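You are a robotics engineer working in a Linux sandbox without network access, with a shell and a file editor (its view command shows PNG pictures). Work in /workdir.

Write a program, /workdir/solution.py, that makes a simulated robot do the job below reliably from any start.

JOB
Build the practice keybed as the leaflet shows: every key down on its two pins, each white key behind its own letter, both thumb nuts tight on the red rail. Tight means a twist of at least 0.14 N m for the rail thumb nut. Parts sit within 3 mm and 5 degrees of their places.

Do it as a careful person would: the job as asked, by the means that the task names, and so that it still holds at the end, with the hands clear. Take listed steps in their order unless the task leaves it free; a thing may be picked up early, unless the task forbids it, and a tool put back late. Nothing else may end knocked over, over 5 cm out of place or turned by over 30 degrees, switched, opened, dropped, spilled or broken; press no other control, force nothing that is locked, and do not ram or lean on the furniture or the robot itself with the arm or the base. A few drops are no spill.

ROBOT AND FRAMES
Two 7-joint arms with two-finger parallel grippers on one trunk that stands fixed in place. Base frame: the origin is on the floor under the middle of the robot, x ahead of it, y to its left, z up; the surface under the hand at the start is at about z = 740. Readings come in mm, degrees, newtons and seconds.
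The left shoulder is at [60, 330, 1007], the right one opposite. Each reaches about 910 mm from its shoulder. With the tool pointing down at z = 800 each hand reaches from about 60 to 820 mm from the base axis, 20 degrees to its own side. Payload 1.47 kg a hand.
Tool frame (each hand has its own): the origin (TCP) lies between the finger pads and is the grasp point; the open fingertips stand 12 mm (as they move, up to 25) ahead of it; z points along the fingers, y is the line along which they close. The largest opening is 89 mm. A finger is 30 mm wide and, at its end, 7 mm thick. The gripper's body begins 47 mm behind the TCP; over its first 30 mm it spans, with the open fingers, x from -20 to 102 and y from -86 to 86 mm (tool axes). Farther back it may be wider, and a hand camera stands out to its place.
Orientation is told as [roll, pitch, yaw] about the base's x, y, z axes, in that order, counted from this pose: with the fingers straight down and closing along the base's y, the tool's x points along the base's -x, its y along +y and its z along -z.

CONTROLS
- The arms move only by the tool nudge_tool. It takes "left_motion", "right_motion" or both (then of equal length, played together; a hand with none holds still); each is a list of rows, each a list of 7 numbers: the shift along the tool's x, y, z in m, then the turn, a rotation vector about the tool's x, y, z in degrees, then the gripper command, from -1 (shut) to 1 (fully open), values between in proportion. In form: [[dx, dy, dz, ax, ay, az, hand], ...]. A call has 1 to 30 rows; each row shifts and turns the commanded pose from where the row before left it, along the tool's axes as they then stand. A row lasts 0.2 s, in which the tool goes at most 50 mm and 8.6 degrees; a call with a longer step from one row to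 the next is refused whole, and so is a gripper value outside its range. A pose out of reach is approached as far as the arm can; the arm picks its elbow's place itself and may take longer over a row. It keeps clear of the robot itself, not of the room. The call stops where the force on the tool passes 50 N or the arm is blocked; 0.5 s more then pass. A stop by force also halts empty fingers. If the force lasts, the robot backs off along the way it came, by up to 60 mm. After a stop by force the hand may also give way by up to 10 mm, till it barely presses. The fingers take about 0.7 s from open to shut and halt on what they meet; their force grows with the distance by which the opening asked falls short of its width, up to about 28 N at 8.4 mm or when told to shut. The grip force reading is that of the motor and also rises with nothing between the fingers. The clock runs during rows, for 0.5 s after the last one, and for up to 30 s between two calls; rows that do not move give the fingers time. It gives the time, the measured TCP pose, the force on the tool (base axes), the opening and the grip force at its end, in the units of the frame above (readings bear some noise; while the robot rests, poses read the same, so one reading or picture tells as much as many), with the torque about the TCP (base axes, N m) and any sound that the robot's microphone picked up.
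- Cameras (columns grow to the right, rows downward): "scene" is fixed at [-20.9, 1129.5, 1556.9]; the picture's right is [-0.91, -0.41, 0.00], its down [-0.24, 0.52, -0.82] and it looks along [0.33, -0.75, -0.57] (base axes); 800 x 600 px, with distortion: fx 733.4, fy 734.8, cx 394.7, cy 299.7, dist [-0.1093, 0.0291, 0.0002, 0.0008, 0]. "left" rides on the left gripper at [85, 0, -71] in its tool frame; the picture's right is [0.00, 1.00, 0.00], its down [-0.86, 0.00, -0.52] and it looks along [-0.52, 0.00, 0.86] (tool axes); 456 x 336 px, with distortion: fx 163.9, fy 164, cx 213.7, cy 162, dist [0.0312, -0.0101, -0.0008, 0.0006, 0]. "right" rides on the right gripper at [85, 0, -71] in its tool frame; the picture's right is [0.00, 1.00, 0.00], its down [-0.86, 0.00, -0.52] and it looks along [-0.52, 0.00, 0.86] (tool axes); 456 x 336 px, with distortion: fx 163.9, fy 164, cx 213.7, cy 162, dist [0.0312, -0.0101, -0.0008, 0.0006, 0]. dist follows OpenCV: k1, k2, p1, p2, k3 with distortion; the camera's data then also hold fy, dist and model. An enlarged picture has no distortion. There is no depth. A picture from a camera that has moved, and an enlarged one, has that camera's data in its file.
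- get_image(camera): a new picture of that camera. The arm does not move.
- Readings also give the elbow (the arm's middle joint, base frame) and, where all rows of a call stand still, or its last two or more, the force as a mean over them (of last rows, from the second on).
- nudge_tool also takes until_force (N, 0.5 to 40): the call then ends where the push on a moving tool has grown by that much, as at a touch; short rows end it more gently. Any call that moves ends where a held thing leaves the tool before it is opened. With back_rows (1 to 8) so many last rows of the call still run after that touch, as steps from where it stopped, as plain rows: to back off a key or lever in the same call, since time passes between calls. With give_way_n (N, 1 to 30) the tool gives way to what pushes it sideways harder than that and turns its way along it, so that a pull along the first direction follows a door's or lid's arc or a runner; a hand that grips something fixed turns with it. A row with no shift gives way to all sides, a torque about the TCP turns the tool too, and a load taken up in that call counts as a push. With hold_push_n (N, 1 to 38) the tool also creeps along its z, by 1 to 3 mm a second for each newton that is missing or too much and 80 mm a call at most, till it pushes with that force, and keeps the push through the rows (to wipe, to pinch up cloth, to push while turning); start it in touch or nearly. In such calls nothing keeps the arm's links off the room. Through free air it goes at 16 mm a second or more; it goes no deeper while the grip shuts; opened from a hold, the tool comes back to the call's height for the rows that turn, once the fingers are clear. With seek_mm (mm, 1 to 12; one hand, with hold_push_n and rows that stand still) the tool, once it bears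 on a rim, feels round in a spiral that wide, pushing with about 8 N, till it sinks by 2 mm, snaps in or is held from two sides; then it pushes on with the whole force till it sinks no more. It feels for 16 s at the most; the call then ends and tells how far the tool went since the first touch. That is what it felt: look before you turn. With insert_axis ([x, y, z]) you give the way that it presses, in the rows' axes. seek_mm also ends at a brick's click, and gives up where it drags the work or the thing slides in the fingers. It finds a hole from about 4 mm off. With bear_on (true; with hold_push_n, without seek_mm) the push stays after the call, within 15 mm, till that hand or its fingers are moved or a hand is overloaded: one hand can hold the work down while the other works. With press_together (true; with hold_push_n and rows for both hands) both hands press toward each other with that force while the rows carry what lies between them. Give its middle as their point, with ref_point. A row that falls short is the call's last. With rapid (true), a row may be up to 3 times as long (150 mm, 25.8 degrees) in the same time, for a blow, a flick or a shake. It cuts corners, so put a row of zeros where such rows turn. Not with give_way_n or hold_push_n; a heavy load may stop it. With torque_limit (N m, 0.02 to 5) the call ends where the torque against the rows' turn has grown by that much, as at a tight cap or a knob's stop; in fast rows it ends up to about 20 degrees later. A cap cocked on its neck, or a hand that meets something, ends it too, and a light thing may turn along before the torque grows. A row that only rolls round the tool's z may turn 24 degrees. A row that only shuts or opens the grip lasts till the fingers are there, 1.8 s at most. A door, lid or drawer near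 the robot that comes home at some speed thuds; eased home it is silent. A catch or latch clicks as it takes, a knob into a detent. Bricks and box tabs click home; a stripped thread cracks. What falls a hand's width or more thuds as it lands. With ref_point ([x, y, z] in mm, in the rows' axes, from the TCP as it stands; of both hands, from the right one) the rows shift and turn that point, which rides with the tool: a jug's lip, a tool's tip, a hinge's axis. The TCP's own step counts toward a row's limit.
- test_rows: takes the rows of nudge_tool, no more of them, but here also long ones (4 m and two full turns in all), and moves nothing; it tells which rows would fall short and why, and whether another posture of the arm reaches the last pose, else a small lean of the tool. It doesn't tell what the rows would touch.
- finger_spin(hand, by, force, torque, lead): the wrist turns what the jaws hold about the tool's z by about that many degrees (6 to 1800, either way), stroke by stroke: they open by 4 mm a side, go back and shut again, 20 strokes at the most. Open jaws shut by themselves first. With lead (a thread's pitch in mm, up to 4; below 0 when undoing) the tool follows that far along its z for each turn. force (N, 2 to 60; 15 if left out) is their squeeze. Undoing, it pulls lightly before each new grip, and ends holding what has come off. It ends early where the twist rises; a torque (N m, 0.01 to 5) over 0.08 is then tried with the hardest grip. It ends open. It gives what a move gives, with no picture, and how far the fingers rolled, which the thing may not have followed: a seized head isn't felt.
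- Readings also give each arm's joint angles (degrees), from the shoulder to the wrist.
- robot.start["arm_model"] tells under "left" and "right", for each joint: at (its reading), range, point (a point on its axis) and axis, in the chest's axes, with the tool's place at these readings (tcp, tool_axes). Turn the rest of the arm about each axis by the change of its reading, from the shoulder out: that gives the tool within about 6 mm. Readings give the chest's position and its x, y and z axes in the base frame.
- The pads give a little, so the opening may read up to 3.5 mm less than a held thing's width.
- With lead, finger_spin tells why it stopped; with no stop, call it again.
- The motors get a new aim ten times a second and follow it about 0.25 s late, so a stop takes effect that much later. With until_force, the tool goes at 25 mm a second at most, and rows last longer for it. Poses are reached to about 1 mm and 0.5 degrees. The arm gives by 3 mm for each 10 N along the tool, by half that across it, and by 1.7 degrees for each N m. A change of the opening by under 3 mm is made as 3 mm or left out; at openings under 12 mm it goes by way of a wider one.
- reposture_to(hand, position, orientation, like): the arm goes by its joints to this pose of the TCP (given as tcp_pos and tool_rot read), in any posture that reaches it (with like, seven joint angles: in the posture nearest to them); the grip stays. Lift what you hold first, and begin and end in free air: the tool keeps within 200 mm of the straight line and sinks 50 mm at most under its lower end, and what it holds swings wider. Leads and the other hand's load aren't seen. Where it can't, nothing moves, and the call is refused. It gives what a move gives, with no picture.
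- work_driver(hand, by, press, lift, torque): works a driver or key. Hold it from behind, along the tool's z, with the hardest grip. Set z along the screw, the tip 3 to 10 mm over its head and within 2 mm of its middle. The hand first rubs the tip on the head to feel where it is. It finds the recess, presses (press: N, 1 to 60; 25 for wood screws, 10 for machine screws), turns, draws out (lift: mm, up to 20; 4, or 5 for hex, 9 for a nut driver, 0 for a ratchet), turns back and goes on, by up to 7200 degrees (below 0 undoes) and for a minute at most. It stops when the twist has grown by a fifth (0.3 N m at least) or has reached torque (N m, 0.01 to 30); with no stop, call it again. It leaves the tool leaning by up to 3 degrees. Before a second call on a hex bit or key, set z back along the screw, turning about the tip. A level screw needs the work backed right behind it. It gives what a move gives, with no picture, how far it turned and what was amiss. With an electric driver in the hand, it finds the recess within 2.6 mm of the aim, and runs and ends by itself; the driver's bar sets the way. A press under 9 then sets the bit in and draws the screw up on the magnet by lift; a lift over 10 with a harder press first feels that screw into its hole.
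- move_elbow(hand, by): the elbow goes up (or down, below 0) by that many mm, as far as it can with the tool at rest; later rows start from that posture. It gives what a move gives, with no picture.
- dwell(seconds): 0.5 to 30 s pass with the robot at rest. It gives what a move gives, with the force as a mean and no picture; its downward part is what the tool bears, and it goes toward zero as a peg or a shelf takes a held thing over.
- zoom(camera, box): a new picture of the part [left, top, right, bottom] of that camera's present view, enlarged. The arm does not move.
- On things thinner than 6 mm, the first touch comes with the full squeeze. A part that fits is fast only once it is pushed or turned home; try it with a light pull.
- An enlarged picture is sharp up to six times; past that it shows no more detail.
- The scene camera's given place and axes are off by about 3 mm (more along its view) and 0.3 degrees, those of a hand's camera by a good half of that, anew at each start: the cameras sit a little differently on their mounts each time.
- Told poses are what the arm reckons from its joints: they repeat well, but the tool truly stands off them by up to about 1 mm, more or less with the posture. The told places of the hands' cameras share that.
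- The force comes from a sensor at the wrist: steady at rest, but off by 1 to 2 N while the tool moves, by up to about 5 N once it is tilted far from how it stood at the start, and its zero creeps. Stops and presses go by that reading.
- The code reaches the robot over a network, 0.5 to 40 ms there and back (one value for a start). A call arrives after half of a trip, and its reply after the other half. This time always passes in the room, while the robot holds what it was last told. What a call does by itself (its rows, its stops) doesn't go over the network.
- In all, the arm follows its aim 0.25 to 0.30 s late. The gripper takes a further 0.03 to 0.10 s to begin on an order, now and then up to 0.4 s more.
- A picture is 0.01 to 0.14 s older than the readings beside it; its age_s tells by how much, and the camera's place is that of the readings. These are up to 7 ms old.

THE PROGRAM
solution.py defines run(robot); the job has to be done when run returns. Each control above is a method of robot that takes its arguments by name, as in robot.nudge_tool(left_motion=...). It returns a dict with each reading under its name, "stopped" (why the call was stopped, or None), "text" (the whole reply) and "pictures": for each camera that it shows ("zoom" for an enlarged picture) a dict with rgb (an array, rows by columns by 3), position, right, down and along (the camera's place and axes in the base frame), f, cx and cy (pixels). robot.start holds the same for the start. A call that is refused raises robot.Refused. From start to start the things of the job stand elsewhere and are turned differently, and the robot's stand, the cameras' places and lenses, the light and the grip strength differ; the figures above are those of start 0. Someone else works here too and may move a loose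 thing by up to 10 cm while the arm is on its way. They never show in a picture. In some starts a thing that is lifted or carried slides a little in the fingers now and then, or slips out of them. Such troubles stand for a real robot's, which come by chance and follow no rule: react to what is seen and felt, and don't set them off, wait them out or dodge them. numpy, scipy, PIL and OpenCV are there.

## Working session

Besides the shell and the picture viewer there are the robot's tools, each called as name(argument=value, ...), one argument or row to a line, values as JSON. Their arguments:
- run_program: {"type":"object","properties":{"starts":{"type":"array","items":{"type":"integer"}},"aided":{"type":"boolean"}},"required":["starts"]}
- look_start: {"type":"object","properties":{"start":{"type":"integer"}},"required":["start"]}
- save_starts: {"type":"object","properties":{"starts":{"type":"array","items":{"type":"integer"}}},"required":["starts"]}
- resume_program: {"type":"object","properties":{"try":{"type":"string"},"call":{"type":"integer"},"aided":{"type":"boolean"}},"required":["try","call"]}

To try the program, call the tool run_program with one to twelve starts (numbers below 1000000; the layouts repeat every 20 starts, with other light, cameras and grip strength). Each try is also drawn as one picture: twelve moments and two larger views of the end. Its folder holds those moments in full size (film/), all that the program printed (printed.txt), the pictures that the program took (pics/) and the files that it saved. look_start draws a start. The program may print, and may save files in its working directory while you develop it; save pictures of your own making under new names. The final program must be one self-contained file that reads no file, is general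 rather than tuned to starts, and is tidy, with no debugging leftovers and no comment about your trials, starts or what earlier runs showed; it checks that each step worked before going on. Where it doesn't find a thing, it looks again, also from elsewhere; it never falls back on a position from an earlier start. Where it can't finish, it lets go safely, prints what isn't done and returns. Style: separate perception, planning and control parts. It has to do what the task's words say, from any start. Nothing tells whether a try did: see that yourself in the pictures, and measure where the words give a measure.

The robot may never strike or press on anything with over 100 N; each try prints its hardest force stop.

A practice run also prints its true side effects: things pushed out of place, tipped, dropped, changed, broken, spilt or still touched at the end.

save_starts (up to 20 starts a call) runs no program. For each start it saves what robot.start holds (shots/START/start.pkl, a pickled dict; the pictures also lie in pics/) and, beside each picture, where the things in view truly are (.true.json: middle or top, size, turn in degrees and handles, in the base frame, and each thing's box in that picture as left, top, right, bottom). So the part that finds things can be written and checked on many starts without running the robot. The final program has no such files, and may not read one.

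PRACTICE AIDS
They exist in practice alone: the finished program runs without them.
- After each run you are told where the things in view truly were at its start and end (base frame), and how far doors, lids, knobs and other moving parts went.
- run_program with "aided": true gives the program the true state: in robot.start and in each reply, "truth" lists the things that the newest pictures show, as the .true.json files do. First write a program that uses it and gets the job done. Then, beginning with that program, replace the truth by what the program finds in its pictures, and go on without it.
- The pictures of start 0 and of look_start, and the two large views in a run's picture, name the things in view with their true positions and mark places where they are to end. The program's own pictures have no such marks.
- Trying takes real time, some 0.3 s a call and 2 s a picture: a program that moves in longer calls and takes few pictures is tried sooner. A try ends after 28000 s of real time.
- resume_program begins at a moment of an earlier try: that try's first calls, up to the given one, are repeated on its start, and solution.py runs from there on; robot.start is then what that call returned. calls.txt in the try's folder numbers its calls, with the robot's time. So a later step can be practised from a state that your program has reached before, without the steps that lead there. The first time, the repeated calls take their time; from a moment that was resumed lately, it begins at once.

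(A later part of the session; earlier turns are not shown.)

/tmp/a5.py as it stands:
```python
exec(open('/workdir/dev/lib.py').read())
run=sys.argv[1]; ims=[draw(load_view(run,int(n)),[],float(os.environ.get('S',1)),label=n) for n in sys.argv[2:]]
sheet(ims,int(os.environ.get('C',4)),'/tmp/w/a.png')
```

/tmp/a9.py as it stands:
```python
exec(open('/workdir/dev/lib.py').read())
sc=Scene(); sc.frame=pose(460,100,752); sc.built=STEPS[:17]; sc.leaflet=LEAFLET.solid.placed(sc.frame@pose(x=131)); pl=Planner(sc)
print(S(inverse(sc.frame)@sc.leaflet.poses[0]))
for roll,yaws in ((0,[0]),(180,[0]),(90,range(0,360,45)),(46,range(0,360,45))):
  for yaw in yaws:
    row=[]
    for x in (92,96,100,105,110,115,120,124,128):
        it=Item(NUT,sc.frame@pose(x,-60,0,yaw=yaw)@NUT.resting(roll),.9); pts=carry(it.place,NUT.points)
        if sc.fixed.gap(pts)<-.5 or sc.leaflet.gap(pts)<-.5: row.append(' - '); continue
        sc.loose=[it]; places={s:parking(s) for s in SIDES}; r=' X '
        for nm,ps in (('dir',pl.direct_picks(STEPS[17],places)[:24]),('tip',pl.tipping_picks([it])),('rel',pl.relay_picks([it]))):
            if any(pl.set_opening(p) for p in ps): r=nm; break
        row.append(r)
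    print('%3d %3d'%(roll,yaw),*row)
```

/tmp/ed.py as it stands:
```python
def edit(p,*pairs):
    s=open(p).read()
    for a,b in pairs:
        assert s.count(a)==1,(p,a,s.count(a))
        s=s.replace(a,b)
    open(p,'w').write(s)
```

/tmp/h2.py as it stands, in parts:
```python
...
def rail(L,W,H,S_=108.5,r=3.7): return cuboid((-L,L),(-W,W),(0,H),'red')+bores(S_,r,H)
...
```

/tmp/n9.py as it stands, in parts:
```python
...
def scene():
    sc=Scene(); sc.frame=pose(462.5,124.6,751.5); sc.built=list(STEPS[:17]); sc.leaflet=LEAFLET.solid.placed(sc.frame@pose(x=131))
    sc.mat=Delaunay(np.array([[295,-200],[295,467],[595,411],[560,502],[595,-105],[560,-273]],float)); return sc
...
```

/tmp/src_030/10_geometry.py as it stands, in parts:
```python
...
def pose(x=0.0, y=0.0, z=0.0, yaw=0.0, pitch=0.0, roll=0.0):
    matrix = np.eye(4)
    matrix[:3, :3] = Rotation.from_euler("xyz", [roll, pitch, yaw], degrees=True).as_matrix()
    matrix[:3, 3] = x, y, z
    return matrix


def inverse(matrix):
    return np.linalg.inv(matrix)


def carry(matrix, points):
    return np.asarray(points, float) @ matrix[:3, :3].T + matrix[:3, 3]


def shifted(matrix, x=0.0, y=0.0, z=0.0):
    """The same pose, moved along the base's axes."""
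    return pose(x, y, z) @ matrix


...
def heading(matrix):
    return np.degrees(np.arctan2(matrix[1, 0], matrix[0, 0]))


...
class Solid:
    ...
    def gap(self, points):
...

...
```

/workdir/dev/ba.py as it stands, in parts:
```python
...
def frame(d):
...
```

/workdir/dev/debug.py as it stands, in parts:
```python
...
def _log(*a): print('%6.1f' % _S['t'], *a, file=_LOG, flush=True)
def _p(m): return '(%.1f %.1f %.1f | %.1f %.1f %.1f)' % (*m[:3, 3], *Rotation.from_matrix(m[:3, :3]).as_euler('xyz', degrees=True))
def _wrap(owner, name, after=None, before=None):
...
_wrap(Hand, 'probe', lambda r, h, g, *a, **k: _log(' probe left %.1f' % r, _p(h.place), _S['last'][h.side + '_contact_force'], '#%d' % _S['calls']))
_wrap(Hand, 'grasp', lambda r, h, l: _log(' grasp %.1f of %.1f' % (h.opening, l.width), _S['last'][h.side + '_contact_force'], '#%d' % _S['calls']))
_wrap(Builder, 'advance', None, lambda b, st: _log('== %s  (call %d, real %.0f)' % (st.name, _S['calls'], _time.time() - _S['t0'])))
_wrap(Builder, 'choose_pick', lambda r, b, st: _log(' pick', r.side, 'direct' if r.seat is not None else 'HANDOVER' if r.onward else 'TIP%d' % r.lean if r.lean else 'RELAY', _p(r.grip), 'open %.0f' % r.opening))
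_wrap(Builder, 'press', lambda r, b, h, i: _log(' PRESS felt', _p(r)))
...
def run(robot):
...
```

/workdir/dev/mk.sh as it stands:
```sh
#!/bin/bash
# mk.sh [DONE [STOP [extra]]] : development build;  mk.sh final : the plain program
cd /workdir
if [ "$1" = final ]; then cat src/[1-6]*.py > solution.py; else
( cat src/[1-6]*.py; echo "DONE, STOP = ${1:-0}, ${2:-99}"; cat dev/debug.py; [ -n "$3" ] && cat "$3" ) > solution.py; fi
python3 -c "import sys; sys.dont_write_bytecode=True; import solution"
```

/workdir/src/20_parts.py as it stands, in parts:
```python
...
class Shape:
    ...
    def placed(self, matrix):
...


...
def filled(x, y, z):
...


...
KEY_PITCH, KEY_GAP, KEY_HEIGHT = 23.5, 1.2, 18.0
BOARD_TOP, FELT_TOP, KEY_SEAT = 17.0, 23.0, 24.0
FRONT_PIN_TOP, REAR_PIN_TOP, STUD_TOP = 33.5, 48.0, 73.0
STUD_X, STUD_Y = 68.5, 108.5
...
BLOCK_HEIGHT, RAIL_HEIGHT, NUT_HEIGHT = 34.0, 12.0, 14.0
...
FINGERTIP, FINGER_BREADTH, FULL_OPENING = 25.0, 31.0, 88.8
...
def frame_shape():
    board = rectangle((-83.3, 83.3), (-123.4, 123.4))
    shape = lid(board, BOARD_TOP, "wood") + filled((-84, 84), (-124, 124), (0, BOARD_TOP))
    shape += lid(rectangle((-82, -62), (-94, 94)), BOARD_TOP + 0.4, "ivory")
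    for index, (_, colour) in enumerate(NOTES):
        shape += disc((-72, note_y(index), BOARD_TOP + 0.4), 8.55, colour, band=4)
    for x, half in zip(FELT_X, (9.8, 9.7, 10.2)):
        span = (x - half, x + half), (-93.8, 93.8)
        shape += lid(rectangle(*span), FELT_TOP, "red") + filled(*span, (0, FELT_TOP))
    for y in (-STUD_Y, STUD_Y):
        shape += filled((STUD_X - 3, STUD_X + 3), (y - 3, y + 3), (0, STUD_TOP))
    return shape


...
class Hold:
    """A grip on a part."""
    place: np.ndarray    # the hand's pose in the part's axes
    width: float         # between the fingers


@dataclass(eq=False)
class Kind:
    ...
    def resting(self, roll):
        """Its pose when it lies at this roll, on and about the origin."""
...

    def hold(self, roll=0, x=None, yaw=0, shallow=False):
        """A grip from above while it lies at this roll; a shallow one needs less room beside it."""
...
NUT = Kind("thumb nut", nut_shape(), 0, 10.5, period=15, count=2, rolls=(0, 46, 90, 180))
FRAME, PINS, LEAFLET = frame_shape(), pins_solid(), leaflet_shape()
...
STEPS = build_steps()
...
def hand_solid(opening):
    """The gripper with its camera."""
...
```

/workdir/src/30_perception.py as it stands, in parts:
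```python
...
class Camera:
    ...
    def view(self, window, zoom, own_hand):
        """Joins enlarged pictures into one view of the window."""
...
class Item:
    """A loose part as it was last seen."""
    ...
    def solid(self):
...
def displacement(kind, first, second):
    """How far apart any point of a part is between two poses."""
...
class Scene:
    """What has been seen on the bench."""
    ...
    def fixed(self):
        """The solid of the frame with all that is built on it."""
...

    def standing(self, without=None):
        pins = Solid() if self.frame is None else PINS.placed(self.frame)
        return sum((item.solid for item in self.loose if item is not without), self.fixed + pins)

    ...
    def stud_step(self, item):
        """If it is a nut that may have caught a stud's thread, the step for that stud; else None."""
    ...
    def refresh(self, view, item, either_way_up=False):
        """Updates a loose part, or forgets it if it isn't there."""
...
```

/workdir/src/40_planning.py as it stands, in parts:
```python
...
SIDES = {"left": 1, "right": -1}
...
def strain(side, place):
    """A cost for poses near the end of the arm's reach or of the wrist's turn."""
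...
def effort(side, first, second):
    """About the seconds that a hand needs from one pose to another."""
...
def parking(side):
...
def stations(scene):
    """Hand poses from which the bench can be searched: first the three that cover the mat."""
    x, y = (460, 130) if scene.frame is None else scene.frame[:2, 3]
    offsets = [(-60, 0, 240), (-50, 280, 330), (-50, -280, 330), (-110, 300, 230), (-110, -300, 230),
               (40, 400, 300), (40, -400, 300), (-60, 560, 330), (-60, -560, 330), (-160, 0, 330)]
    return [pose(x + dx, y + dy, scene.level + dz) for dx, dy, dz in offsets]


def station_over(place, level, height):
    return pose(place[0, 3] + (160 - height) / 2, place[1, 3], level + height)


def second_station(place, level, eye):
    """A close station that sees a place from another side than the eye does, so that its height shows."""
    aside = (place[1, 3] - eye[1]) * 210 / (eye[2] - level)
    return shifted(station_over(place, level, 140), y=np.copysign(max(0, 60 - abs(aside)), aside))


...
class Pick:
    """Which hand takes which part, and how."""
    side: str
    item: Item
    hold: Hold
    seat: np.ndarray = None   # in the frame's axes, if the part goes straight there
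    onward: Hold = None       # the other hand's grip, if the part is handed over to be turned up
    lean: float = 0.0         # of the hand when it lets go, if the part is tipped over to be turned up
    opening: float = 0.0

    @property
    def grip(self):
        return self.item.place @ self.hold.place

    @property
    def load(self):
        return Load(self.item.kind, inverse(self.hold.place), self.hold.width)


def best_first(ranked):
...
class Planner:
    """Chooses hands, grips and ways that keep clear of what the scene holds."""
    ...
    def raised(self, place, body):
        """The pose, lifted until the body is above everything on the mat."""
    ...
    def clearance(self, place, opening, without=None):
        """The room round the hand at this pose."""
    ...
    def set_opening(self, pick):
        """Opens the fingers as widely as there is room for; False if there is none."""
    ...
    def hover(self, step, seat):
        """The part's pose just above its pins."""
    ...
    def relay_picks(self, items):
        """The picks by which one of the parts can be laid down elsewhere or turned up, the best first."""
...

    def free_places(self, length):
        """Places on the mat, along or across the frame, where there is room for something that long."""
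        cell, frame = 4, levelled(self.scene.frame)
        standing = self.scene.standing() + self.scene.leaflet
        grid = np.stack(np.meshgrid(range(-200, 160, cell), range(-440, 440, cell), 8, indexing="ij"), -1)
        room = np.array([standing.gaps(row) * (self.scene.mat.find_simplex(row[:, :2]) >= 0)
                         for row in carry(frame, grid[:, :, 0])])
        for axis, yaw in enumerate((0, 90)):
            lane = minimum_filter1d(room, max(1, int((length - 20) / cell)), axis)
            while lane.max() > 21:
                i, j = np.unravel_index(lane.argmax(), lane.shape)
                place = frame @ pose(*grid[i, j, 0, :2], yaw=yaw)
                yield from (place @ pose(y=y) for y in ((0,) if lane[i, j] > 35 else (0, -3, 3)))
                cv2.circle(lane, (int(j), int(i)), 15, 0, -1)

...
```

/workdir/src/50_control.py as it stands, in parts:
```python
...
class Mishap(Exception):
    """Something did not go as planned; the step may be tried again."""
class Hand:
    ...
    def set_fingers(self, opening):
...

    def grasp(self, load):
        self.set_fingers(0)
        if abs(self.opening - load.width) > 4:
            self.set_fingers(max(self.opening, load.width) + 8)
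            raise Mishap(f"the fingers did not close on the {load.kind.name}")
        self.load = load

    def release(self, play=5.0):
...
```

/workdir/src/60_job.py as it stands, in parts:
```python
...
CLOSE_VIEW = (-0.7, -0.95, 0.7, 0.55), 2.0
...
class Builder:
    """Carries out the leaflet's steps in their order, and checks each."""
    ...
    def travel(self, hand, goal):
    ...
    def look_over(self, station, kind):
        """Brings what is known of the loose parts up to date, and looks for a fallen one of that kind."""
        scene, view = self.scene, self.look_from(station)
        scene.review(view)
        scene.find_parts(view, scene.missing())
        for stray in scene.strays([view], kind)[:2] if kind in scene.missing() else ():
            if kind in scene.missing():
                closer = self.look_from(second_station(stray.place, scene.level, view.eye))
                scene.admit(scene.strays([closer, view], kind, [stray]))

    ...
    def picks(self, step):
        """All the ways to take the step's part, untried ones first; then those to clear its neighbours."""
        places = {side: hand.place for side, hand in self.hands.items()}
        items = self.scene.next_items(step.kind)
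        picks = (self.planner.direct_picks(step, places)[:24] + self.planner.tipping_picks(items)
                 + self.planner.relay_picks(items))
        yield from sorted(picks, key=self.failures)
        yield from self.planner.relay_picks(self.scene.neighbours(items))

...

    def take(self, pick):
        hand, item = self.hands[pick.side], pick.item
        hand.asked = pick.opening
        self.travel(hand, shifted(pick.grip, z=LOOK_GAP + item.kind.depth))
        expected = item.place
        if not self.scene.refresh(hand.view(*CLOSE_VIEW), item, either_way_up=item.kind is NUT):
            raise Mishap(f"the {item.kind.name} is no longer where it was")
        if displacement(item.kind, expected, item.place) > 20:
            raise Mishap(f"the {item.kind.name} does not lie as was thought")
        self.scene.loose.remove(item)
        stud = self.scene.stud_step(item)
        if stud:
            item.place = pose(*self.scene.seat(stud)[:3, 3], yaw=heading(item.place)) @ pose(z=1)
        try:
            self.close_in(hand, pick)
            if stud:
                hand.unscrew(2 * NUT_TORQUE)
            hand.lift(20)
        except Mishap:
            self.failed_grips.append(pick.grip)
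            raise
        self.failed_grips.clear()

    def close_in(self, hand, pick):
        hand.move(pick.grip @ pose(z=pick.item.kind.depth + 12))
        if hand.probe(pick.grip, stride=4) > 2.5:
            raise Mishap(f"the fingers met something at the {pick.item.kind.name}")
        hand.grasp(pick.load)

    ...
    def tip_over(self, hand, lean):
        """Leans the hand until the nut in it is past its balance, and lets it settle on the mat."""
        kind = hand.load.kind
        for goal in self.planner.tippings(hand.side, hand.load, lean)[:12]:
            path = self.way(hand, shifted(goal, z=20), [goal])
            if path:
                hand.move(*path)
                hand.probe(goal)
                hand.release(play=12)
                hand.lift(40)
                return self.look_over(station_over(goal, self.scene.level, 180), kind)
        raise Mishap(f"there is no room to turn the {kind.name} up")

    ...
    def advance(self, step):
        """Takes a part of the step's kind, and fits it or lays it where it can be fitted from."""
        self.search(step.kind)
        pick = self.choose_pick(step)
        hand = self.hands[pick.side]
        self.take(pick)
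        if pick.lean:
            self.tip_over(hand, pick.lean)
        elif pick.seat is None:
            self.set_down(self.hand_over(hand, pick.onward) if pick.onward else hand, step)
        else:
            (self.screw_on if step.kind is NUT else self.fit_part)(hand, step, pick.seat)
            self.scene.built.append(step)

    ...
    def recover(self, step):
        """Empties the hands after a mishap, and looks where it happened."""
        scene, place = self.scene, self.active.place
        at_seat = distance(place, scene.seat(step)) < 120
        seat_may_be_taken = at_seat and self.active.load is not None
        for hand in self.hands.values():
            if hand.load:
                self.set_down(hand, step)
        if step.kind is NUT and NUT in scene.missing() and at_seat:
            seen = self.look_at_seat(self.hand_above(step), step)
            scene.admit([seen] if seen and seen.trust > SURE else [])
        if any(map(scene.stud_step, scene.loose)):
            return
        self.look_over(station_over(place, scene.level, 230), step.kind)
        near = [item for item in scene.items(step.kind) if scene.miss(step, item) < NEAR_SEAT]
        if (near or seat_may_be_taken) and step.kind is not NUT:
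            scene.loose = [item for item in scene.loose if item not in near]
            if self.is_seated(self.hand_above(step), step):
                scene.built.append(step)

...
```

```bash
cd /workdir && cat > /tmp/e3.py <<'E'
exec(open('/tmp/ed.py').read())
edit('src/20_parts.py',
('''    width: float         # between the fingers
''','''    width: float         # between the fingers
    slack: float = 4.0   # by how much they may close farther
'''))
edit('src/40_planning.py',
('''    lean: float = 0.0         # of the hand when it lets go, if the part is tipped over to be turned up
''','''    lean: float = None        # of the hand when it lets go, if the part is left to settle by itself
'''),
('''    def free_places(self, length):
''','''    def fetching_picks(self, items):
        """The picks that get a nut out of a tight place, whichever way it lies there."""
        ranked = []
        nuts = [item for item in items if item.kind is NUT and not self.scene.stud_step(item)]
        for side, item, yaw, offset, depth in product(
                SIDES, nuts, range(0, 360, 30), (0, -6, 6, -12, 12), (6, 2)):
            points = carry(item.place, NUT.points)
            x, y, z = carry(item.place, (0, 0, NUT_HEIGHT - 5))
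            tips = max(z - depth, points[:, 2].min() + 2)
            grip = pose(x, y, tips + FINGERTIP, yaw=heading(self.scene.frame) + yaw) @ pose(x=offset)
            width = 2 * np.abs(carry(inverse(grip), points)[:, 1]).max()
            pick = Pick(side, item, Hold(inverse(item.place) @ grip, width, slack=width - 8), lean=0.0)
            ranked.append((effort(side, parking(side), grip) + strain(side, grip) + abs(offset) - depth, pick))
        return best_first(ranked)

    def free_places(self, length):
'''))
edit('src/50_control.py',
('''    def grasp(self, load):
        self.set_fingers(0)
        if abs(self.opening - load.width) > 4:
''','''    def grasp(self, load, slack=4.0):
        self.set_fingers(0)
        if not load.width - slack <= self.opening <= load.width + 4:
'''),
('''close on the {load.kind.name}")
        self.load = load
''','''close on the {load.kind.name}")
        self.load, load.width = load, min(load.width, self.opening + 2)
'''))
edit('src/60_job.py',
('''                 + self.planner.relay_picks(items))
''','''                 + self.planner.relay_picks(items) + self.planner.fetching_picks(items))
'''),
('''hand.grasp(pick.load)''','''hand.grasp(pick.load, pick.hold.slack)'''),
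('''        """Leans the hand until the nut in it is past its balance, and lets it settle on the mat."""''',
 '''        """Leans the hand by that much, lets the nut in it settle on the mat, and looks how it lies."""'''),
('''        if pick.lean:
''','''        if pick.lean is not None:
'''))
edit('dev/debug.py',("lambda r, h, l: _log(' grasp","lambda r, h, l, *a: _log(' grasp"),("'TIP%d' % r.lean if r.lean else","'TIP%d' % r.lean if r.lean is not None else"))
edit('/tmp/a9.py',("('rel',pl.relay_picks([it])))","('rel',pl.relay_picks([it])),('fet',pl.fetching_picks([it])))"))
E
python3 /tmp/e3.py; time python3 /tmp/a9.py; cat dev/x_nut.py; grep -n "== left thumb" runs/032_*/log.txt
```

```text
Still running in the background as job /tmp/bash_jobs.1000/50e0c9f9832f (pid 8801).
```

```bash
cat /tmp/bash_jobs.1000/50e0c9f9832f/stdout; kill -- -$(cat /tmp/bash_jobs.1000/50e0c9f9832f/pid); cd /workdir; cat dev/x_nut.py; grep -n "== left thumb" runs/032_*/log.txt; cat > /tmp/a10.py <<'E'
exec(open('/workdir/dev/lib.py').read())
sc=Scene(); sc.frame=pose(460,100,752); sc.built=STEPS[:17]; sc.leaflet=LEAFLET.solid.placed(sc.frame@pose(x=131)); pl=Planner(sc)
import cProfile
t=time.time(); pl.clearance(pose(560,40,790),30); print(time.time()-t)
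cProfile.run('pl.clearance(pose(560,40,790),30)',sort='cumtime')
E
python3 /tmp/a10.py | head -24
```

```text
_R = {'n': 0}
_CASES = [(75, 2), (60, 50), (85, 45)]
def _mat(r, s): s.mat = Delaunay(np.array([[295,-200],[295,467],[595,411],[560,502],[595,-105],[560,-273]], float))
_wrap(Scene, 'note_mat', _mat)
Builder.ATTEMPTS = 30
def _tipit(b, hand, step, seat):
    if _R['n'] >= len(_CASES): raise b.robot.Refused('test over')
    lean, z = _CASES[_R['n']]; _R['n'] += 1
    for goal in b.planner.tippings(hand.side, hand.load, lean)[:12]:
        goal = shifted(goal, z=z)
        path = b.way(hand, shifted(goal, z=20), [goal])
        if path:
            hand.move(*path); hand.move(goal)
            hand.release(play=20)
            _log('INJECT tip at', _p(hand.place), '#%d' % _S['calls'])
            hand.lift(40)
            b.scene.loose = []
            raise Mishap('injected tip')
    _log('INJECT failed'); raise b.robot.Refused('test over')
Builder.lower = _tipit
Scene.wanted = lambda s, kind: 1 if kind is NUT and _R['n'] else kind.count - sum(step.kind is kind for step in s.built)
runs/032_start44/log.txt:507:1205.6 == left thumb nut  (call 978, real 2787)
runs/032_start45/log.txt:238: 632.5 == left thumb nut  (call 501, real 1026)
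runs/032_start46/log.txt:219: 473.7 == left thumb nut  (call 425, real 796)
runs/032_start47/log.txt:221: 472.7 == left thumb nut  (call 428, real 807)
runs/032_start61/log.txt:218: 467.2 == left thumb nut  (call 418, real 788)
runs/032_start61/log.txt:224: 514.1 == left thumb nut  (call 433, real 865)
runs/032_start62/log.txt:224: 477.5 == left thumb nut  (call 438, real 841)
0.0542912483215332
         7044 function calls in 0.047 seconds

   Ordered by: cumulative time

   ncalls  tottime  percall  cumtime  percall filename:lineno(function)
        1    0.000    0.000    0.047    0.047 {built-in method builtins.exec}
        1    0.000    0.000    0.047    0.047 <string>:1(<module>)
        1    0.000    0.000    0.047    0.047 40_planning.py:172(clearance)
        2    0.001    0.000    0.024    0.012 10_geometry.py:116(gap)
        2    0.004    0.002    0.023    0.012 10_geometry.py:110(gaps)
       32    0.012    0.000    0.012    0.000 {method 'reduce' of 'numpy.ufunc' objects}
        2    0.004    0.002    0.012    0.006 10_geometry.py:104(points)
        2    0.000    0.000    0.009    0.004 {method 'max' of 'numpy.ndarray' objects}
        2    0.000    0.000    0.009    0.004 _methods.py:41(_amax)
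        1    0.000    0.000    0.008    0.008 30_perception.py:478(standing)
        1    0.000    0.000    0.008    0.008 30_perception.py:462(fixed)
        1    0.000    0.000    0.008    0.008 30_perception.py:458(assembly)
        2    0.000    0.000    0.008    0.004 {built-in method builtins.sum}
        2    0.003    0.001    0.006    0.003 _linalg.py:2623(norm)
       17    0.000    0.000    0.005    0.000 20_parts.py:38(__add__)
       81    0.001    0.000    0.005    0.000 10_geometry.py:32(carry)
       86    0.004    0.000    0.005    0.000 _index_tricks_impl.py:344(__getitem__)
        2    0.004    0.002    0.004    0.002 10_geometry.py:101(_local)
```

```bash
cd /workdir; cat > /tmp/a9.py <<'E'
exec(open('/workdir/dev/lib.py').read())
sc=Scene(); sc.frame=pose(460,100,752); sc.built=STEPS[:17]; sc.leaflet=LEAFLET.solid.placed(sc.frame@pose(x=131)); pl=Planner(sc)
SP=sc.standing().points(step=7); SP=SP[(abs(SP[:,1]-40)<130)&(SP[:,0]>420)&(SP[:,2]>760)]
import functools
@functools.cache
def hs(o): h=hand_solid(o); return h,h.points(step=25)
def clear(place,opening,without=None):
    h,p=hs(round(opening,1)); a=sc.leaflet.gap(carry(place,p))-5
    return a if a<.5 else min(a,h.placed(place).gap(SP))
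pl.clearance=clear
for roll,yaws in ((0,[0]),(180,[0]),(90,(0,45,90,270)),(46,(0,45,90,270))):
  for yaw in yaws:
    row=[]
    for x in (92,96,100,110,115,120,124):
        it=Item(NUT,sc.frame@pose(x,-60,0,yaw=yaw)@NUT.resting(roll),.9); pts=carry(it.place,NUT.points)
        if sc.fixed.gap(pts)<-.5 or sc.leaflet.gap(pts)<-.5: row.append('    -     '); continue
        sc.loose=[it]; r='    X     '
        for p in pl.fetching_picks([it]):
            if p.side=='left' and pl.set_opening(p): r='%4.0f/%3.0f/%1.0f'%(heading(p.grip),(inverse(p.grip)@it.place@pose(z=9))[0,3],p.grip[2,3]-777); break
        row.append(r)
    print('%3d %3d'%(roll,yaw),*row,flush=True)
E
timeout 500 python3 /tmp/a9.py
```

```text
  0   0     -         0/ -6/3    0/ -6/3    0/  0/7    0/  6/3    0/ 12/3     -     
180   0     -         0/ -6/2    0/ -6/2    0/  6/2    0/  6/2    0/ 12/2     -     
 90   0     -         0/ -6/5    0/ -6/5    0/  0/5    0/  6/5    0/ 12/5    0/ 12/9
 90  45     -         0/ -6/5    0/ -0/5    0/ -0/9    0/  6/5    0/ 12/5     -     
 90  90    0/-12/5    0/ -6/5    0/ -0/5    0/ -0/9    0/  6/9    0/ 12/5     X     
 90 270    0/-12/5    0/-12/5    0/ -6/5    0/  0/5    0/  6/5    0/  6/9    0/ 12/5
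 46   0     -         0/ -6/6    0/ -6/6    0/  0/6    0/  6/6    0/ 12/6     -     
 46  45     -         0/ -6/6    0/ -6/6    0/  0/6    0/  6/6    0/ 12/6     -     
 46  90     -        -0/ -6/6   -0/ -6/6   -0/ -0/6   -0/  6/6   -0/ 12/6     -     
 46 270     -        -0/ -6/6   -0/ -6/6   -0/  0/6   -0/  6/6   -0/ 12/6   -0/ 12/10
```

```bash
cd /workdir; cat > dev/x_back.py <<'E'

_R = {'n': 0}
_CASES = [(24, 0), (36, -30), (17, -60), (30, -10)]
def _mat(r, s): s.mat = Delaunay(np.array([[345,-265],[345,419],[650,421],[650,-263]], float))
_wrap(Scene, 'note_mat', _mat)
Builder.ATTEMPTS = 30
def _dropit(b, hand, step, seat):
    if _R['n'] >= len(_CASES): raise b.robot.Refused('test over')
    dx, dy = _CASES[_R['n']]; _R['n'] += 1
    goal = b.planner.raised(b.planner.hover(step, seat) @ inverse(hand.load.place), hand.body)
    b.travel(hand, shifted(goal, dx, dy))
    hand.release(play=16); hand.set_fingers(0)
    _log('INJECT drop at', _p(hand.place), '#%d' % _S['calls'])
    b.scene.loose = []
    raise Mishap('injected drop')
Builder.lower = _dropit
Scene.wanted = lambda s, kind: 1 if kind is NUT and _R['n'] else kind.count - sum(step.kind is kind for step in s.built)
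E
dev/mk.sh 16 99 dev/x_back.py
```

```text
(no output)
```

resume_program(
  try="032_start61",
  call=418,
  aided=true,
)

```text
start 61: the program ran to its end; ended at 797 s after 481 calls; force stops 0; side effects: none; picture: runs/033_start61/film.png
truly, at the start (base frame, mm): key frame middle [515.0, 78.0, 788.0], turned -90.0 degrees; low c piano key middle [410.0, 307.0, 761.0], turned -94.0 degrees; d piano key middle [415.0, -265.0, 761.0], turned -89.0 degrees; e piano key middle [413.0, -97.0, 761.0], turned -93.0 degrees; f piano key middle [587.0, -151.0, 761.0], turned -86.0 degrees; g piano key middle [410.0, 251.0, 761.0], turned -90.0 degrees; a piano key middle [583.0, 309.0, 761.0], turned -94.0 degrees; b piano key middle [409.0, 419.0, 761.0], turned -89.0 degrees; high c piano key middle [414.0, -209.0, 761.0], turned -91.0 degrees; sharp piano key middle [583.0, 253.0, 766.0], turned -89.0 degrees; sharp piano key middle [409.0, 363.0, 766.0], turned -88.0 degrees; sharp piano key middle [582.0, 365.0, 766.0], turned -91.0 degrees; sharp piano key middle [414.0, -153.0, 766.0], turned -90.0 degrees; sharp piano key middle [586.0, -95.0, 766.0], turned -89.0 degrees; cheek block middle [582.0, 421.0, 769.0], turned -90.0 degrees; cheek block middle [671.0, -263.0, 769.0], turned 107.0 degrees
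truly, at the end (base frame, mm): key frame middle [515.0, 78.0, 788.0], turned -90.0 degrees; low c piano key middle [524.0, 160.0, 785.0], turned -90.0 degrees; d piano key middle [525.0, 137.0, 785.0], turned -90.0 degrees; e piano key middle [524.0, 114.0, 785.0], turned -90.0 degrees; f piano key middle [526.0, 90.0, 785.0], turned -89.0 degrees; g piano key middle [525.0, 66.0, 785.0], turned -90.0 degrees; a piano key middle [526.0, 43.0, 785.0], turned -89.0 degrees; b piano key middle [526.0, 20.0, 785.0], turned -90.0 degrees; high c piano key middle [526.0, -4.0, 785.0], turned -89.0 degrees; sharp piano key middle [549.0, 151.0, 790.0], turned -90.0 degrees; sharp piano key middle [550.0, 28.0, 790.0], turned -90.0 degrees; sharp piano key middle [549.0, 123.0, 790.0], turned -90.0 degrees; sharp piano key middle [549.0, 81.0, 790.0], turned -90.0 degrees; sharp piano key middle [549.0, 54.0, 790.0], turned -90.0 degrees; cheek block middle [523.0, 186.0, 786.0], turned -90.0 degrees; cheek block middle [525.0, -30.0, 786.0], turned 90.0 degrees
left thumb nut: injected drop
left thumb nut: the thumb nut is no longer where it was
left thumb nut: the thumb nut is no longer where it was
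left thumb nut: the thumb nut is no longer where it was
left thumb nut: the thumb nut is no longer where it was
left thumb nut: the thumb nut is no longer where it was
left thumb nut: the thumb nut is no longer where it was
left thumb nut: the thumb nut is no longer where it was
left thumb nut: the thumb nut is no longer where it was
left thumb nut: the thumb nut is no longer where it was
left thumb nut: the thumb nut is no longer where it was
left thumb nut: the thumb nut is no longer where it was
left thumb nut: the thumb nut is no longer where it was
left thumb nut: the thumb nut is no longer where it was
left thumb nut: the thumb nut is no longer where it was
left thumb nut: the thumb nut is no longer where it was
left thumb nut: the thumb nut is no longer where it was
left thumb nut: the thumb nut is no longer where it was
left thumb nut: the thumb nut is no longer where it was
left thumb nut: the thumb nut is no longer where it was
left thumb nut: the thumb nut is no longer where it was
left thumb nut: the thumb nut is no longer where it was
left thumb nut: the thumb nut is no longer where it was
left thumb nut: the thumb nut is no longer where it was
left thumb nut: the thumb nut is no longer where it was
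left thumb nut: the thumb nut is no longer where it was
left thumb nut: the thumb nut is no longer where it was
left thumb nut: the thumb nut is no longer where it was
left thumb nut: the thumb nut is no longer where it was
Stopped: the left thumb nut could not be fitted
Not done: left thumb nut, right thumb nut
```

```bash
cd /workdir; grep -v "frame True\|settled\|test_rows" runs/033_start61/log.txt | cut -c1-190 | sed -n 5,45p
```

```text
 480.6  v4 parts False  missing ['thumb nut']
 487.3  v5 parts False  missing ['thumb nut']
 498.4  v6 parts False  missing []
 498.4 leaflet (212.4 0.2 129.3 | 0.0 26.5 0.2) q0.93 s0.33
 498.4 == left thumb nut  (call 32, real 72)
 498.4  pick right RELAY (607.9 -195.6 779.8 | 0.0 -0.0 5.9) open 41
 516.2  v7 item True 0.88 (610.0 -195.4 751.4 | -0.0 -0.0 5.9) from (607.9 -195.6 751.3 | 0.0 -0.0 5.9)
 519.9  probe left 0.0 (610.5 -195.9 779.7 | 0.3 -0.1 5.5) [0.4, 0.4, 1.1] #39
 521.0  grasp 23.2 of 22.7 [0.3, 0.5, 1.3] #40
 546.6  probe left 3.7 (398.5 106.4 779.4 | 0.1 -0.2 0.2) [0.7, 0.2, 1.5] #44
 549.1 == left thumb nut  (call 46, real 139)
 554.3  pick left direct (398.7 106.7 779.7 | 0.0 0.0 0.4) open 41
 557.8  v8 item True 0.92 (398.3 106.7 751.4 | -0.0 -0.0 0.4) from (398.7 106.7 751.2 | 0.0 0.0 0.4)
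 561.6  probe left 0.0 (398.4 106.5 779.9 | 0.0 0.1 0.5) [-0.1, 0.6, 0.0] #54
 562.6  grasp 22.3 of 22.7 [-0.4, 0.5, 0.0] #55
 568.9 INJECT drop at (606.0 187.7 862.6 | -0.1 -0.2 0.4) #60
 568.9 MISHAP injected drop #60
 570.1  v9 seated 0.04 (-0.0 -0.0 -0.0 | -0.0 -0.0 -0.0) d0.0
 572.6  v10 parts False thumb nut 0.77 (615.5 187.3 750.6 | -0.0 0.0 12.0) missing []
 572.6 == left thumb nut  (call 70, real 175)
 572.6  pick left direct (615.5 187.3 779.1 | -0.0 0.0 12.0) open 41
 576.0  v11 item False 0.00 (615.5 187.3 750.6 | 0.0 0.0 12.0) from (615.5 187.3 750.6 | -0.0 0.0 12.0)
 576.0 MISHAP the thumb nut is no longer where it was #75
 578.0  v12 seated 0.14 (0.7 -0.3 12.3 | 0.0 6.5 0.0) d13.7
 580.5  v13 parts False thumb nut 0.82 (615.0 187.7 750.8 | -0.0 -0.0 6.0) missing []
 580.5 == left thumb nut  (call 85, real 192)
 580.5  pick left direct (615.0 187.7 779.3 | -0.0 -0.0 6.0) open 41
 584.0  v14 item False 0.00 (615.0 187.7 750.8 | 0.0 0.0 6.0) from (615.0 187.7 750.8 | -0.0 -0.0 6.0)
 584.0 MISHAP the thumb nut is no longer where it was #90
 586.1  v15 seated 0.13 (1.0 -0.8 13.3 | 0.5 7.4 0.0) d15.0
 588.6  v16 parts False thumb nut 0.77 (615.4 188.4 750.7 | 0.0 -0.0 9.0) missing []
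 588.6 == left thumb nut  (call 100, real 212)
 588.6  pick left direct (615.4 188.4 779.2 | 0.0 -0.0 9.0) open 41
 592.1  v17 item False 0.00 (615.4 188.4 750.7 | 0.0 0.0 9.0) from (615.4 188.4 750.7 | 0.0 -0.0 9.0)
 592.1 MISHAP the thumb nut is no longer where it was #105
 594.2  v18 seated 0.13 (0.9 0.6 13.3 | -0.6 4.9 -0.0) d14.4
 596.6  v19 parts False thumb nut 0.83 (615.3 188.7 750.8 | 0.0 0.0 9.0) missing []
 596.6 == left thumb nut  (call 115, real 231)
 596.6  pick left direct (615.3 188.7 779.3 | 0.0 0.0 9.0) open 41
 599.8  v20 item False 0.00 (615.3 188.7 750.8 | 0.0 0.0 9.0) from (615.3 188.7 750.8 | 0.0 0.0 9.0)
 599.8 MISHAP the thumb nut is no longer where it was #120
```

```bash
cd /workdir; S=1.2 C=3 python3 /tmp/a5.py 033_start61 9 10 11
```

```text
(no output)
```

View /tmp/w/a.png

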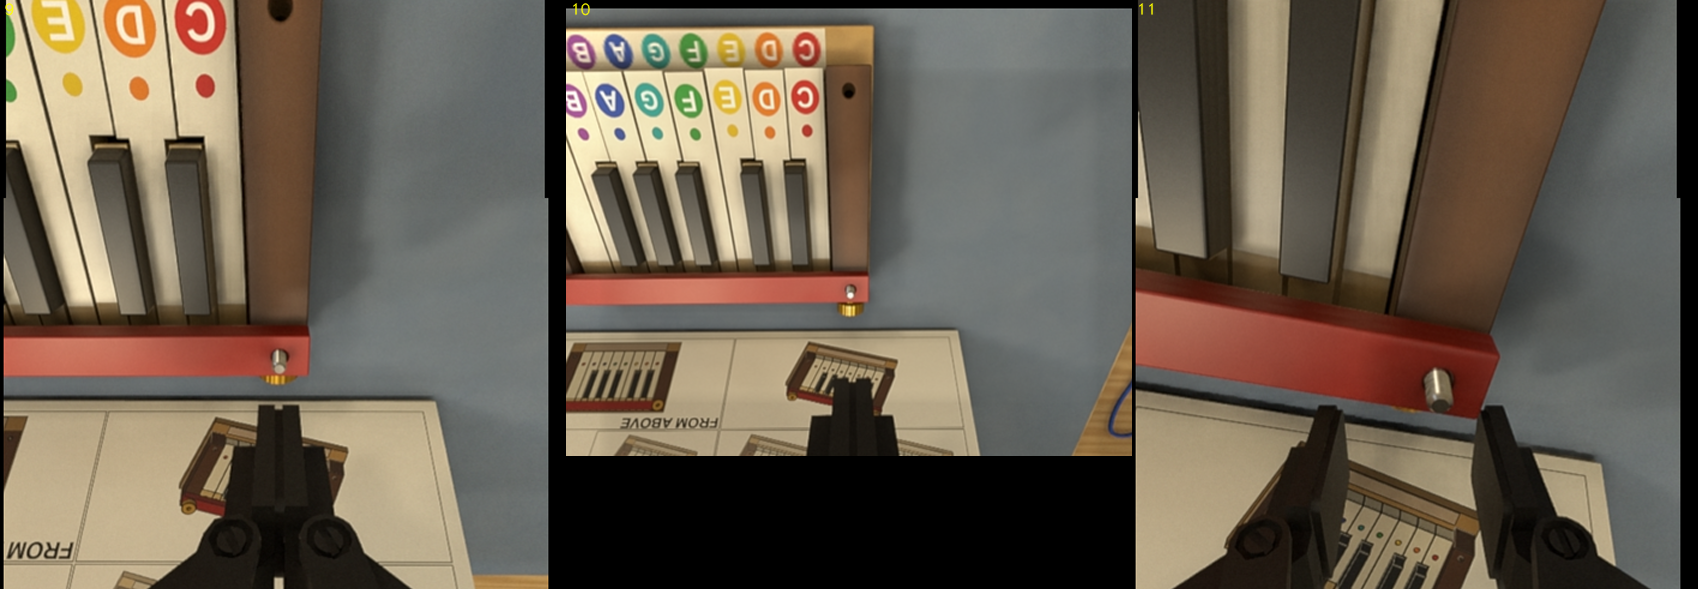

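```bash
cd /workdir && cat > /tmp/e4.py <<'E'
exec(open('/tmp/ed.py').read())
edit('src/30_perception.py',
('''    def standing(self, without=None):
''','''    def behind(self, place):
        """How far a pose is past the rear of the frame, whose parts hide what lies there from the front."""
        x, y = (inverse(self.frame) @ place)[:2, 3]
        return x - BOARD_REAR if abs(y) < STUD_Y + 30 else -np.inf

    def standing(self, without=None):
'''))
edit('src/20_parts.py',
('BOARD_TOP, FELT_TOP, KEY_SEAT = 17.0, 23.0, 24.0','BOARD_REAR, BOARD_TOP, FELT_TOP, KEY_SEAT = 84.0, 17.0, 23.0, 24.0'),
('filled((-84, 84), (-124, 124), (0, BOARD_TOP))','filled((-BOARD_REAR, BOARD_REAR), (-124, 124), (0, BOARD_TOP))'))
edit('src/40_planning.py',
('''    offsets = [(-60, 0, 240), (-50, 280, 330), (-50, -280, 330), (-110, 300, 230), (-110, -300, 230),
               (40, 400, 300), (40, -400, 300), (-60, 560, 330), (-60, -560, 330), (-160, 0, 330)]
''','''    offsets = [(-60, 0, 240), (-50, 280, 330), (-50, -280, 330), (150, 0, 230), (-110, 300, 230),
               (-110, -300, 230), (40, 400, 300), (40, -400, 300), (-60, 560, 330), (-60, -560, 330),
               (-160, 0, 330)]
'''),
('''def station_over(place, level, height):
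    return pose(place[0, 3] + (160 - height) / 2, place[1, 3], level + height)


def second_station(place, level, eye):
''','''def station_over(scene, place, height):
    """A station that shows a place; at the rear of the frame, it brings the camera over the rail."""
    behind = scene.behind(place)
    ahead = 66 - behind if behind > -35 else (160 - height) / 2
    return pose(place[0, 3] + ahead, place[1, 3], scene.level + height)


def second_station(scene, place, eye):
'''),
('''(eye[2] - level)
    return shifted(station_over(place, level, 140),''','''(eye[2] - scene.level)
    return shifted(station_over(scene, place, 140),'''))
edit('src/60_job.py',
('second_station(stray.place, scene.level, view.eye)','second_station(scene, stray.place, view.eye)'),
('station_over(goal, self.scene.level, 180)','station_over(self.scene, goal, 180)'),
('station_over(place, scene.level, 230)','station_over(scene, place, 230)'),
('''    def take(self, pick):
''','''    def look_again(self, hand, item):
        """Makes sure, from close above it, that a part still lies as it was seen."""
        expected = item.place
        if not self.scene.refresh(hand.view(*CLOSE_VIEW), item, either_way_up=item.kind is NUT):
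            raise Mishap(f"the {item.kind.name} is no longer where it was")
        if displacement(item.kind, expected, item.place) > 20:
            raise Mishap(f"the {item.kind.name} does not lie as was thought")

    def take(self, pick):
'''),
('''        expected = item.place
        if not self.scene.refresh(hand.view(*CLOSE_VIEW), item, either_way_up=item.kind is NUT):
            raise Mishap(f"the {item.kind.name} is no longer where it was")
        if displacement(item.kind, expected, item.place) > 20:
            raise Mishap(f"the {item.kind.name} does not lie as was thought")
        self.scene.loose.remove(item)
''','''        if self.scene.behind(item.place) < 0:
            self.look_again(hand, item)
        self.scene.loose.remove(item)
'''))
E
python3 /tmp/e4.py; awk 'length>110 {print FILENAME": "FNR": "length}' src/*.py; sed -i 's/Builder.ATTEMPTS = 30/Builder.ATTEMPTS = 22/' dev/x_back.py; dev/mk.sh 16 99 dev/x_back.py
```

```text
src/40_planning.py: 266: 111
```

resume_program(
  try="032_start61",
  call=418,
  aided=true,
)

```text
start 61: the program ran to its end; ended at 1045 s after 318 calls; force stops 0; side effects: none; picture: runs/034_start61/film.png
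truly, at the start (base frame, mm): key frame middle [515.0, 78.0, 788.0], turned -90.0 degrees; low c piano key middle [410.0, 307.0, 761.0], turned -94.0 degrees; d piano key middle [415.0, -265.0, 761.0], turned -89.0 degrees; e piano key middle [413.0, -97.0, 761.0], turned -93.0 degrees; f piano key middle [587.0, -151.0, 761.0], turned -86.0 degrees; g piano key middle [410.0, 251.0, 761.0], turned -90.0 degrees; a piano key middle [583.0, 309.0, 761.0], turned -94.0 degrees; b piano key middle [409.0, 419.0, 761.0], turned -89.0 degrees; high c piano key middle [414.0, -209.0, 761.0], turned -91.0 degrees; sharp piano key middle [583.0, 253.0, 766.0], turned -89.0 degrees; sharp piano key middle [409.0, 363.0, 766.0], turned -88.0 degrees; sharp piano key middle [582.0, 365.0, 766.0], turned -91.0 degrees; sharp piano key middle [414.0, -153.0, 766.0], turned -90.0 degrees; sharp piano key middle [586.0, -95.0, 766.0], turned -89.0 degrees; cheek block middle [582.0, 421.0, 769.0], turned -90.0 degrees; cheek block middle [671.0, -263.0, 769.0], turned 107.0 degrees
truly, at the end (base frame, mm): key frame middle [515.0, 78.0, 788.0], turned -90.0 degrees; low c piano key middle [524.0, 160.0, 785.0], turned -90.0 degrees; d piano key middle [525.0, 137.0, 785.0], turned -90.0 degrees; e piano key middle [524.0, 114.0, 785.0], turned -90.0 degrees; f piano key middle [526.0, 90.0, 785.0], turned -89.0 degrees; g piano key middle [525.0, 66.0, 785.0], turned -90.0 degrees; a piano key middle [526.0, 43.0, 785.0], turned -89.0 degrees; b piano key middle [526.0, 20.0, 785.0], turned -90.0 degrees; high c piano key middle [526.0, -4.0, 785.0], turned -89.0 degrees; sharp piano key middle [549.0, 151.0, 790.0], turned -90.0 degrees; sharp piano key middle [550.0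, 28.0, 790.0], turned -90.0 degrees; sharp piano key middle [549.0, 123.0, 790.0], turned -90.0 degrees; sharp piano key middle [549.0, 81.0, 790.0], turned -90.0 degrees; sharp piano key middle [549.0, 54.0, 790.0], turned -90.0 degrees; cheek block middle [523.0, 186.0, 786.0], turned -90.0 degrees; cheek block middle [525.0, -30.0, 786.0], turned 90.0 degrees
left thumb nut: injected drop
left thumb nut: the part slipped out of the fingers
left thumb nut: the part slipped out of the fingers
left thumb nut: the thumb nut does not lie as was thought
left thumb nut: injected drop
left thumb nut: injected drop
left thumb nut: injected drop
Stopped: test over
Not done: left thumb nut, right thumb nut
```

```bash
cd /workdir; grep -v "frame True\|settled\|test_rows\|== left\|seated" runs/034_start61/log.txt | cut -c1-150 | sed -n '18,$p'
```

```text
 565.5 INJECT drop at (606.4 188.8 862.4 | -0.1 -0.4 0.5) #60
 565.5 MISHAP injected drop #60
 569.2  v10 parts False thumb nut 1.01 (633.3 182.9 750.9 | -0.0 0.0 -0.0) missing []
 569.2  pick left RELAY (625.3 182.9 782.4 | -0.0 0.0 -0.0) open 41
 582.3  probe left 0.0 (625.1 183.2 782.5 | 0.0 -0.1 0.0) [-0.1, 0.6, 0.0] #75
 583.4  grasp 23.7 of 22.7 [-0.1, 0.6, 0.7] #76
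 585.0   #77 nudge_tool ['stopped in row 5 (left hand): the held thing left the tool; the commanded pose is now the measured one']
 585.0 MISHAP the part slipped out of the fingers #77
 589.5  v12 parts False thumb nut 1.01 (632.3 187.0 751.0 | -0.0 -0.0 3.0) missing []
 589.5  pick left TIP0 (620.3 187.0 779.0 | 0.0 0.0 0.3) open 41
 621.9  probe left 0.0 (619.4 187.2 778.2 | 0.0 0.0 0.1) [-0.1, 0.8, 0.0] #92
 622.9  grasp 22.3 of 22.7 [-0.2, 0.1, 0.4] #93
 624.2   #94 nudge_tool ['stopped in row 5 (left hand): the held thing left the tool; the commanded pose is now the measured one']
 624.2 MISHAP the part slipped out of the fingers #94
 628.7  v14 parts False thumb nut 1.00 (632.7 188.3 750.9 | 0.0 0.0 -0.0) missing []
 628.7  pick left RELAY (624.7 188.3 779.4 | 0.0 0.0 -0.0) open 41
 661.4  probe left 0.0 (624.6 187.7 779.8 | 0.1 0.2 0.1) [-0.1, 0.8, 0.1] #109
 662.3  grasp 22.3 of 22.7 [0.1, 0.5, 0.1] #110
 685.7  probe left 4.6 (482.5 254.7 779.9 | 0.0 -0.4 0.5) [0.1, 0.5, 0.3] #114
 688.2  pick left direct (490.4 254.8 779.3 | 0.0 0.0 0.3) open 41
 690.8  v15 item True 0.84 (491.9 255.3 764.9 | 180.0 -0.0 0.3) from (490.4 254.8 750.8 | 0.0 0.0 0.3)
 690.8 MISHAP the thumb nut does not lie as was thought #121
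 693.5  v16 item True 0.81 (491.6 255.2 764.8 | -180.0 -0.0 0.3) from (491.9 255.3 764.9 | 180.0 -0.0 0.3)
 693.5  pick left TIP72 (485.5 251.7 777.8 | 0.0 0.0 30.0) open 41
 696.5  v17 item True 0.82 (491.5 255.6 764.9 | -180.0 -0.0 0.3) from (491.6 255.2 764.8 | -180.0 -0.0 0.3)
 700.3  probe left 0.0 (485.6 251.6 777.4 | -0.1 0.3 29.9) [0.0, 0.6, -0.1] #134
 701.3  grasp 23.7 of 22.7 [-0.1, 0.6, 0.3] #135
 715.4  probe left 0.0 (474.2 280.6 781.5 | -0.8 72.1 89.6) [0.0, 0.8, -0.5] #139
 722.1  v18 parts False  missing ['thumb nut']
 722.1  v[18] strays 0.86 (475.1 275.5 762.1 | 90.0 0.0 0.6)
 736.9  v[19, 18] strays 0.93 (473.6 275.9 762.1 | 90.0 -0.0 4.1)
 736.9  pick left TIP72 (474.7 260.0 782.1 | 0.0 0.0 94.1) open 41
 760.8  v20 item True 0.89 (471.8 276.3 762.2 | 90.0 -0.0 4.2) from (473.6 275.9 762.1 | 90.0 -0.0 4.1)
 764.5  probe left 0.0 (473.5 259.9 782.7 | -0.1 0.0 94.2) [0.1, 0.4, -0.1] #160
 765.6  grasp 22.1 of 22.7 [-0.2, 0.7, -0.3] #161
 779.0  probe left 0.0 (474.4 280.6 782.2 | 0.1 71.9 90.5) [-0.2, 0.7, -0.3] #165
 786.5  v21 parts False thumb nut 0.96 (474.2 267.4 750.8 | 0.0 -0.0 -0.0) missing []
 786.5  pick left direct (474.2 267.4 779.3 | 0.0 -0.0 -0.0) open 41
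 789.1  v22 item True 0.95 (475.0 267.4 751.0 | -0.0 -0.0 -0.0) from (474.2 267.4 750.8 | 0.0 -0.0 -0.0)
 792.6  probe left 0.0 (474.9 267.3 778.8 | -0.1 0.2 -0.0) [0.0, 0.7, -0.1] #180
 793.8  grasp 22.3 of 22.7 [-0.2, 0.7, 0.1] #181
 799.8 INJECT drop at (618.8 157.6 861.8 | 0.2 -0.1 0.3) #186
 799.8 MISHAP injected drop #186
 803.6  v24 parts False thumb nut 1.00 (615.8 116.0 750.7 | 0.0 -0.0 6.0) missing []
 803.6  pick left RELAY (623.7 116.9 779.2 | 0.0 -0.0 6.0) open 30
 815.2  probe left 0.0 (624.0 116.6 779.2 | 0.2 0.2 6.0) [0.0, 0.7, 0.0] #201
 816.2  grasp 23.2 of 22.7 [-0.2, 0.3, 0.3] #202
 841.4  probe left 4.2 (514.7 262.2 779.3 | 0.1 -0.2 0.3) [-0.3, 1.0, 0.6] #206
 843.9  pick left direct (506.1 263.0 779.2 | 0.0 0.0 0.3) open 41
 846.7  v25 item True 0.93 (506.5 262.7 750.9 | -0.0 -0.0 0.3) from (506.1 263.0 750.7 | 0.0 0.0 0.3)
 850.4  probe left 0.0 (506.4 263.5 779.1 | 0.1 -0.1 0.3) [-0.2, 0.7, -0.1] #215
 851.3  grasp 22.3 of 22.7 [-0.2, 0.7, -0.1] #216
 857.9 INJECT drop at (600.3 127.8 861.3 | 0.1 -0.1 0.3) #221
 857.9 MISHAP injected drop #221
 861.9  v27 parts False  missing ['thumb nut']
 861.9  v[27] strays 0.83 (631.1 180.0 762.0 | 90.0 -0.0 153.2); 0.79 (650.7 193.9 750.2 | 90.0 -0.0 -30.4)
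 871.8  v[28, 27] strays 0.92 (633.6 181.5 761.7 | 73.5 -2.7 156.0)
 871.8  pick left TIP0 (625.2 189.3 783.3 | 0.0 0.0 0.3) open 41
 900.2  probe left 0.0 (626.3 189.7 783.3 | -0.1 0.0 0.3) [-0.3, 0.8, -0.1] #242
 901.4  grasp 14.0 of 16.0 [-0.4, 0.5, 0.0] #243
 917.7  probe left 0.0 (507.6 299.3 785.2 | -0.2 0.0 -179.5) [-0.3, 0.7, -0.3] #248
 926.8  v29 parts False  missing ['thumb nut']
 926.8  v[29] strays 0.75 (487.8 306.8 762.0 | 90.0 -0.0 1.2)
 939.4  v[30, 29] strays 0.90 (492.7 306.5 761.8 | 90.0 -0.0 -1.1)
 939.4  pick left TIP72 (492.4 290.5 781.8 | 0.0 0.0 88.9) open 41
 955.9  v31 item True 0.89 (491.2 307.3 762.1 | 90.0 -0.0 -0.6) from (492.7 306.5 761.8 | 90.0 -0.0 -1.1)
 959.6  probe left 0.0 (491.2 291.1 782.3 | 0.2 -0.2 89.4) [-0.1, 0.8, -0.1] #269
 960.7  grasp 22.1 of 22.7 [-0.3, 0.8, 0.1] #270
 975.2  probe left 0.0 (473.8 280.4 782.0 | -0.5 72.2 89.9) [-0.4, 0.9, -0.3] #274
 981.9  v32 parts False thumb nut 0.97 (474.3 267.4 750.7 | 0.0 -0.0 -0.0) missing []
 981.9  pick left direct (474.3 267.4 779.2 | 0.0 -0.0 -0.0) open 41
 985.0  v33 item True 0.92 (475.1 267.3 750.8 | -0.0 -0.0 -0.0) from (474.3 267.4 750.7 | 0.0 -0.0 -0.0)
 988.7  probe left 0.0 (475.0 267.7 779.0 | 0.1 0.1 -0.1) [-0.2, 0.6, -0.1] #289
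 989.7  grasp 22.3 of 22.7 [-0.3, 0.5, -0.1] #290
 995.7 INJECT drop at (612.4 176.8 861.1 | 0.2 0.1 0.2) #295
 995.7 MISHAP injected drop #295
 999.5  v35 parts False thumb nut 0.99 (619.6 216.6 750.6 | -0.0 -0.0 3.0) missing []
 999.5  pick left direct (619.6 216.6 779.1 | -0.0 -0.0 3.0) open 41
1006.2  probe left 0.0 (619.6 216.3 779.2 | 0.1 0.0 3.2) [0.0, 0.5, -0.1] #310
1007.1  grasp 23.7 of 22.7 [-0.2, 0.4, 0.1] #311
1039.1  probe left 4.3 (505.9 263.5 779.4 | 0.2 0.2 0.2) [0.0, 0.5, 0.2] #315
```

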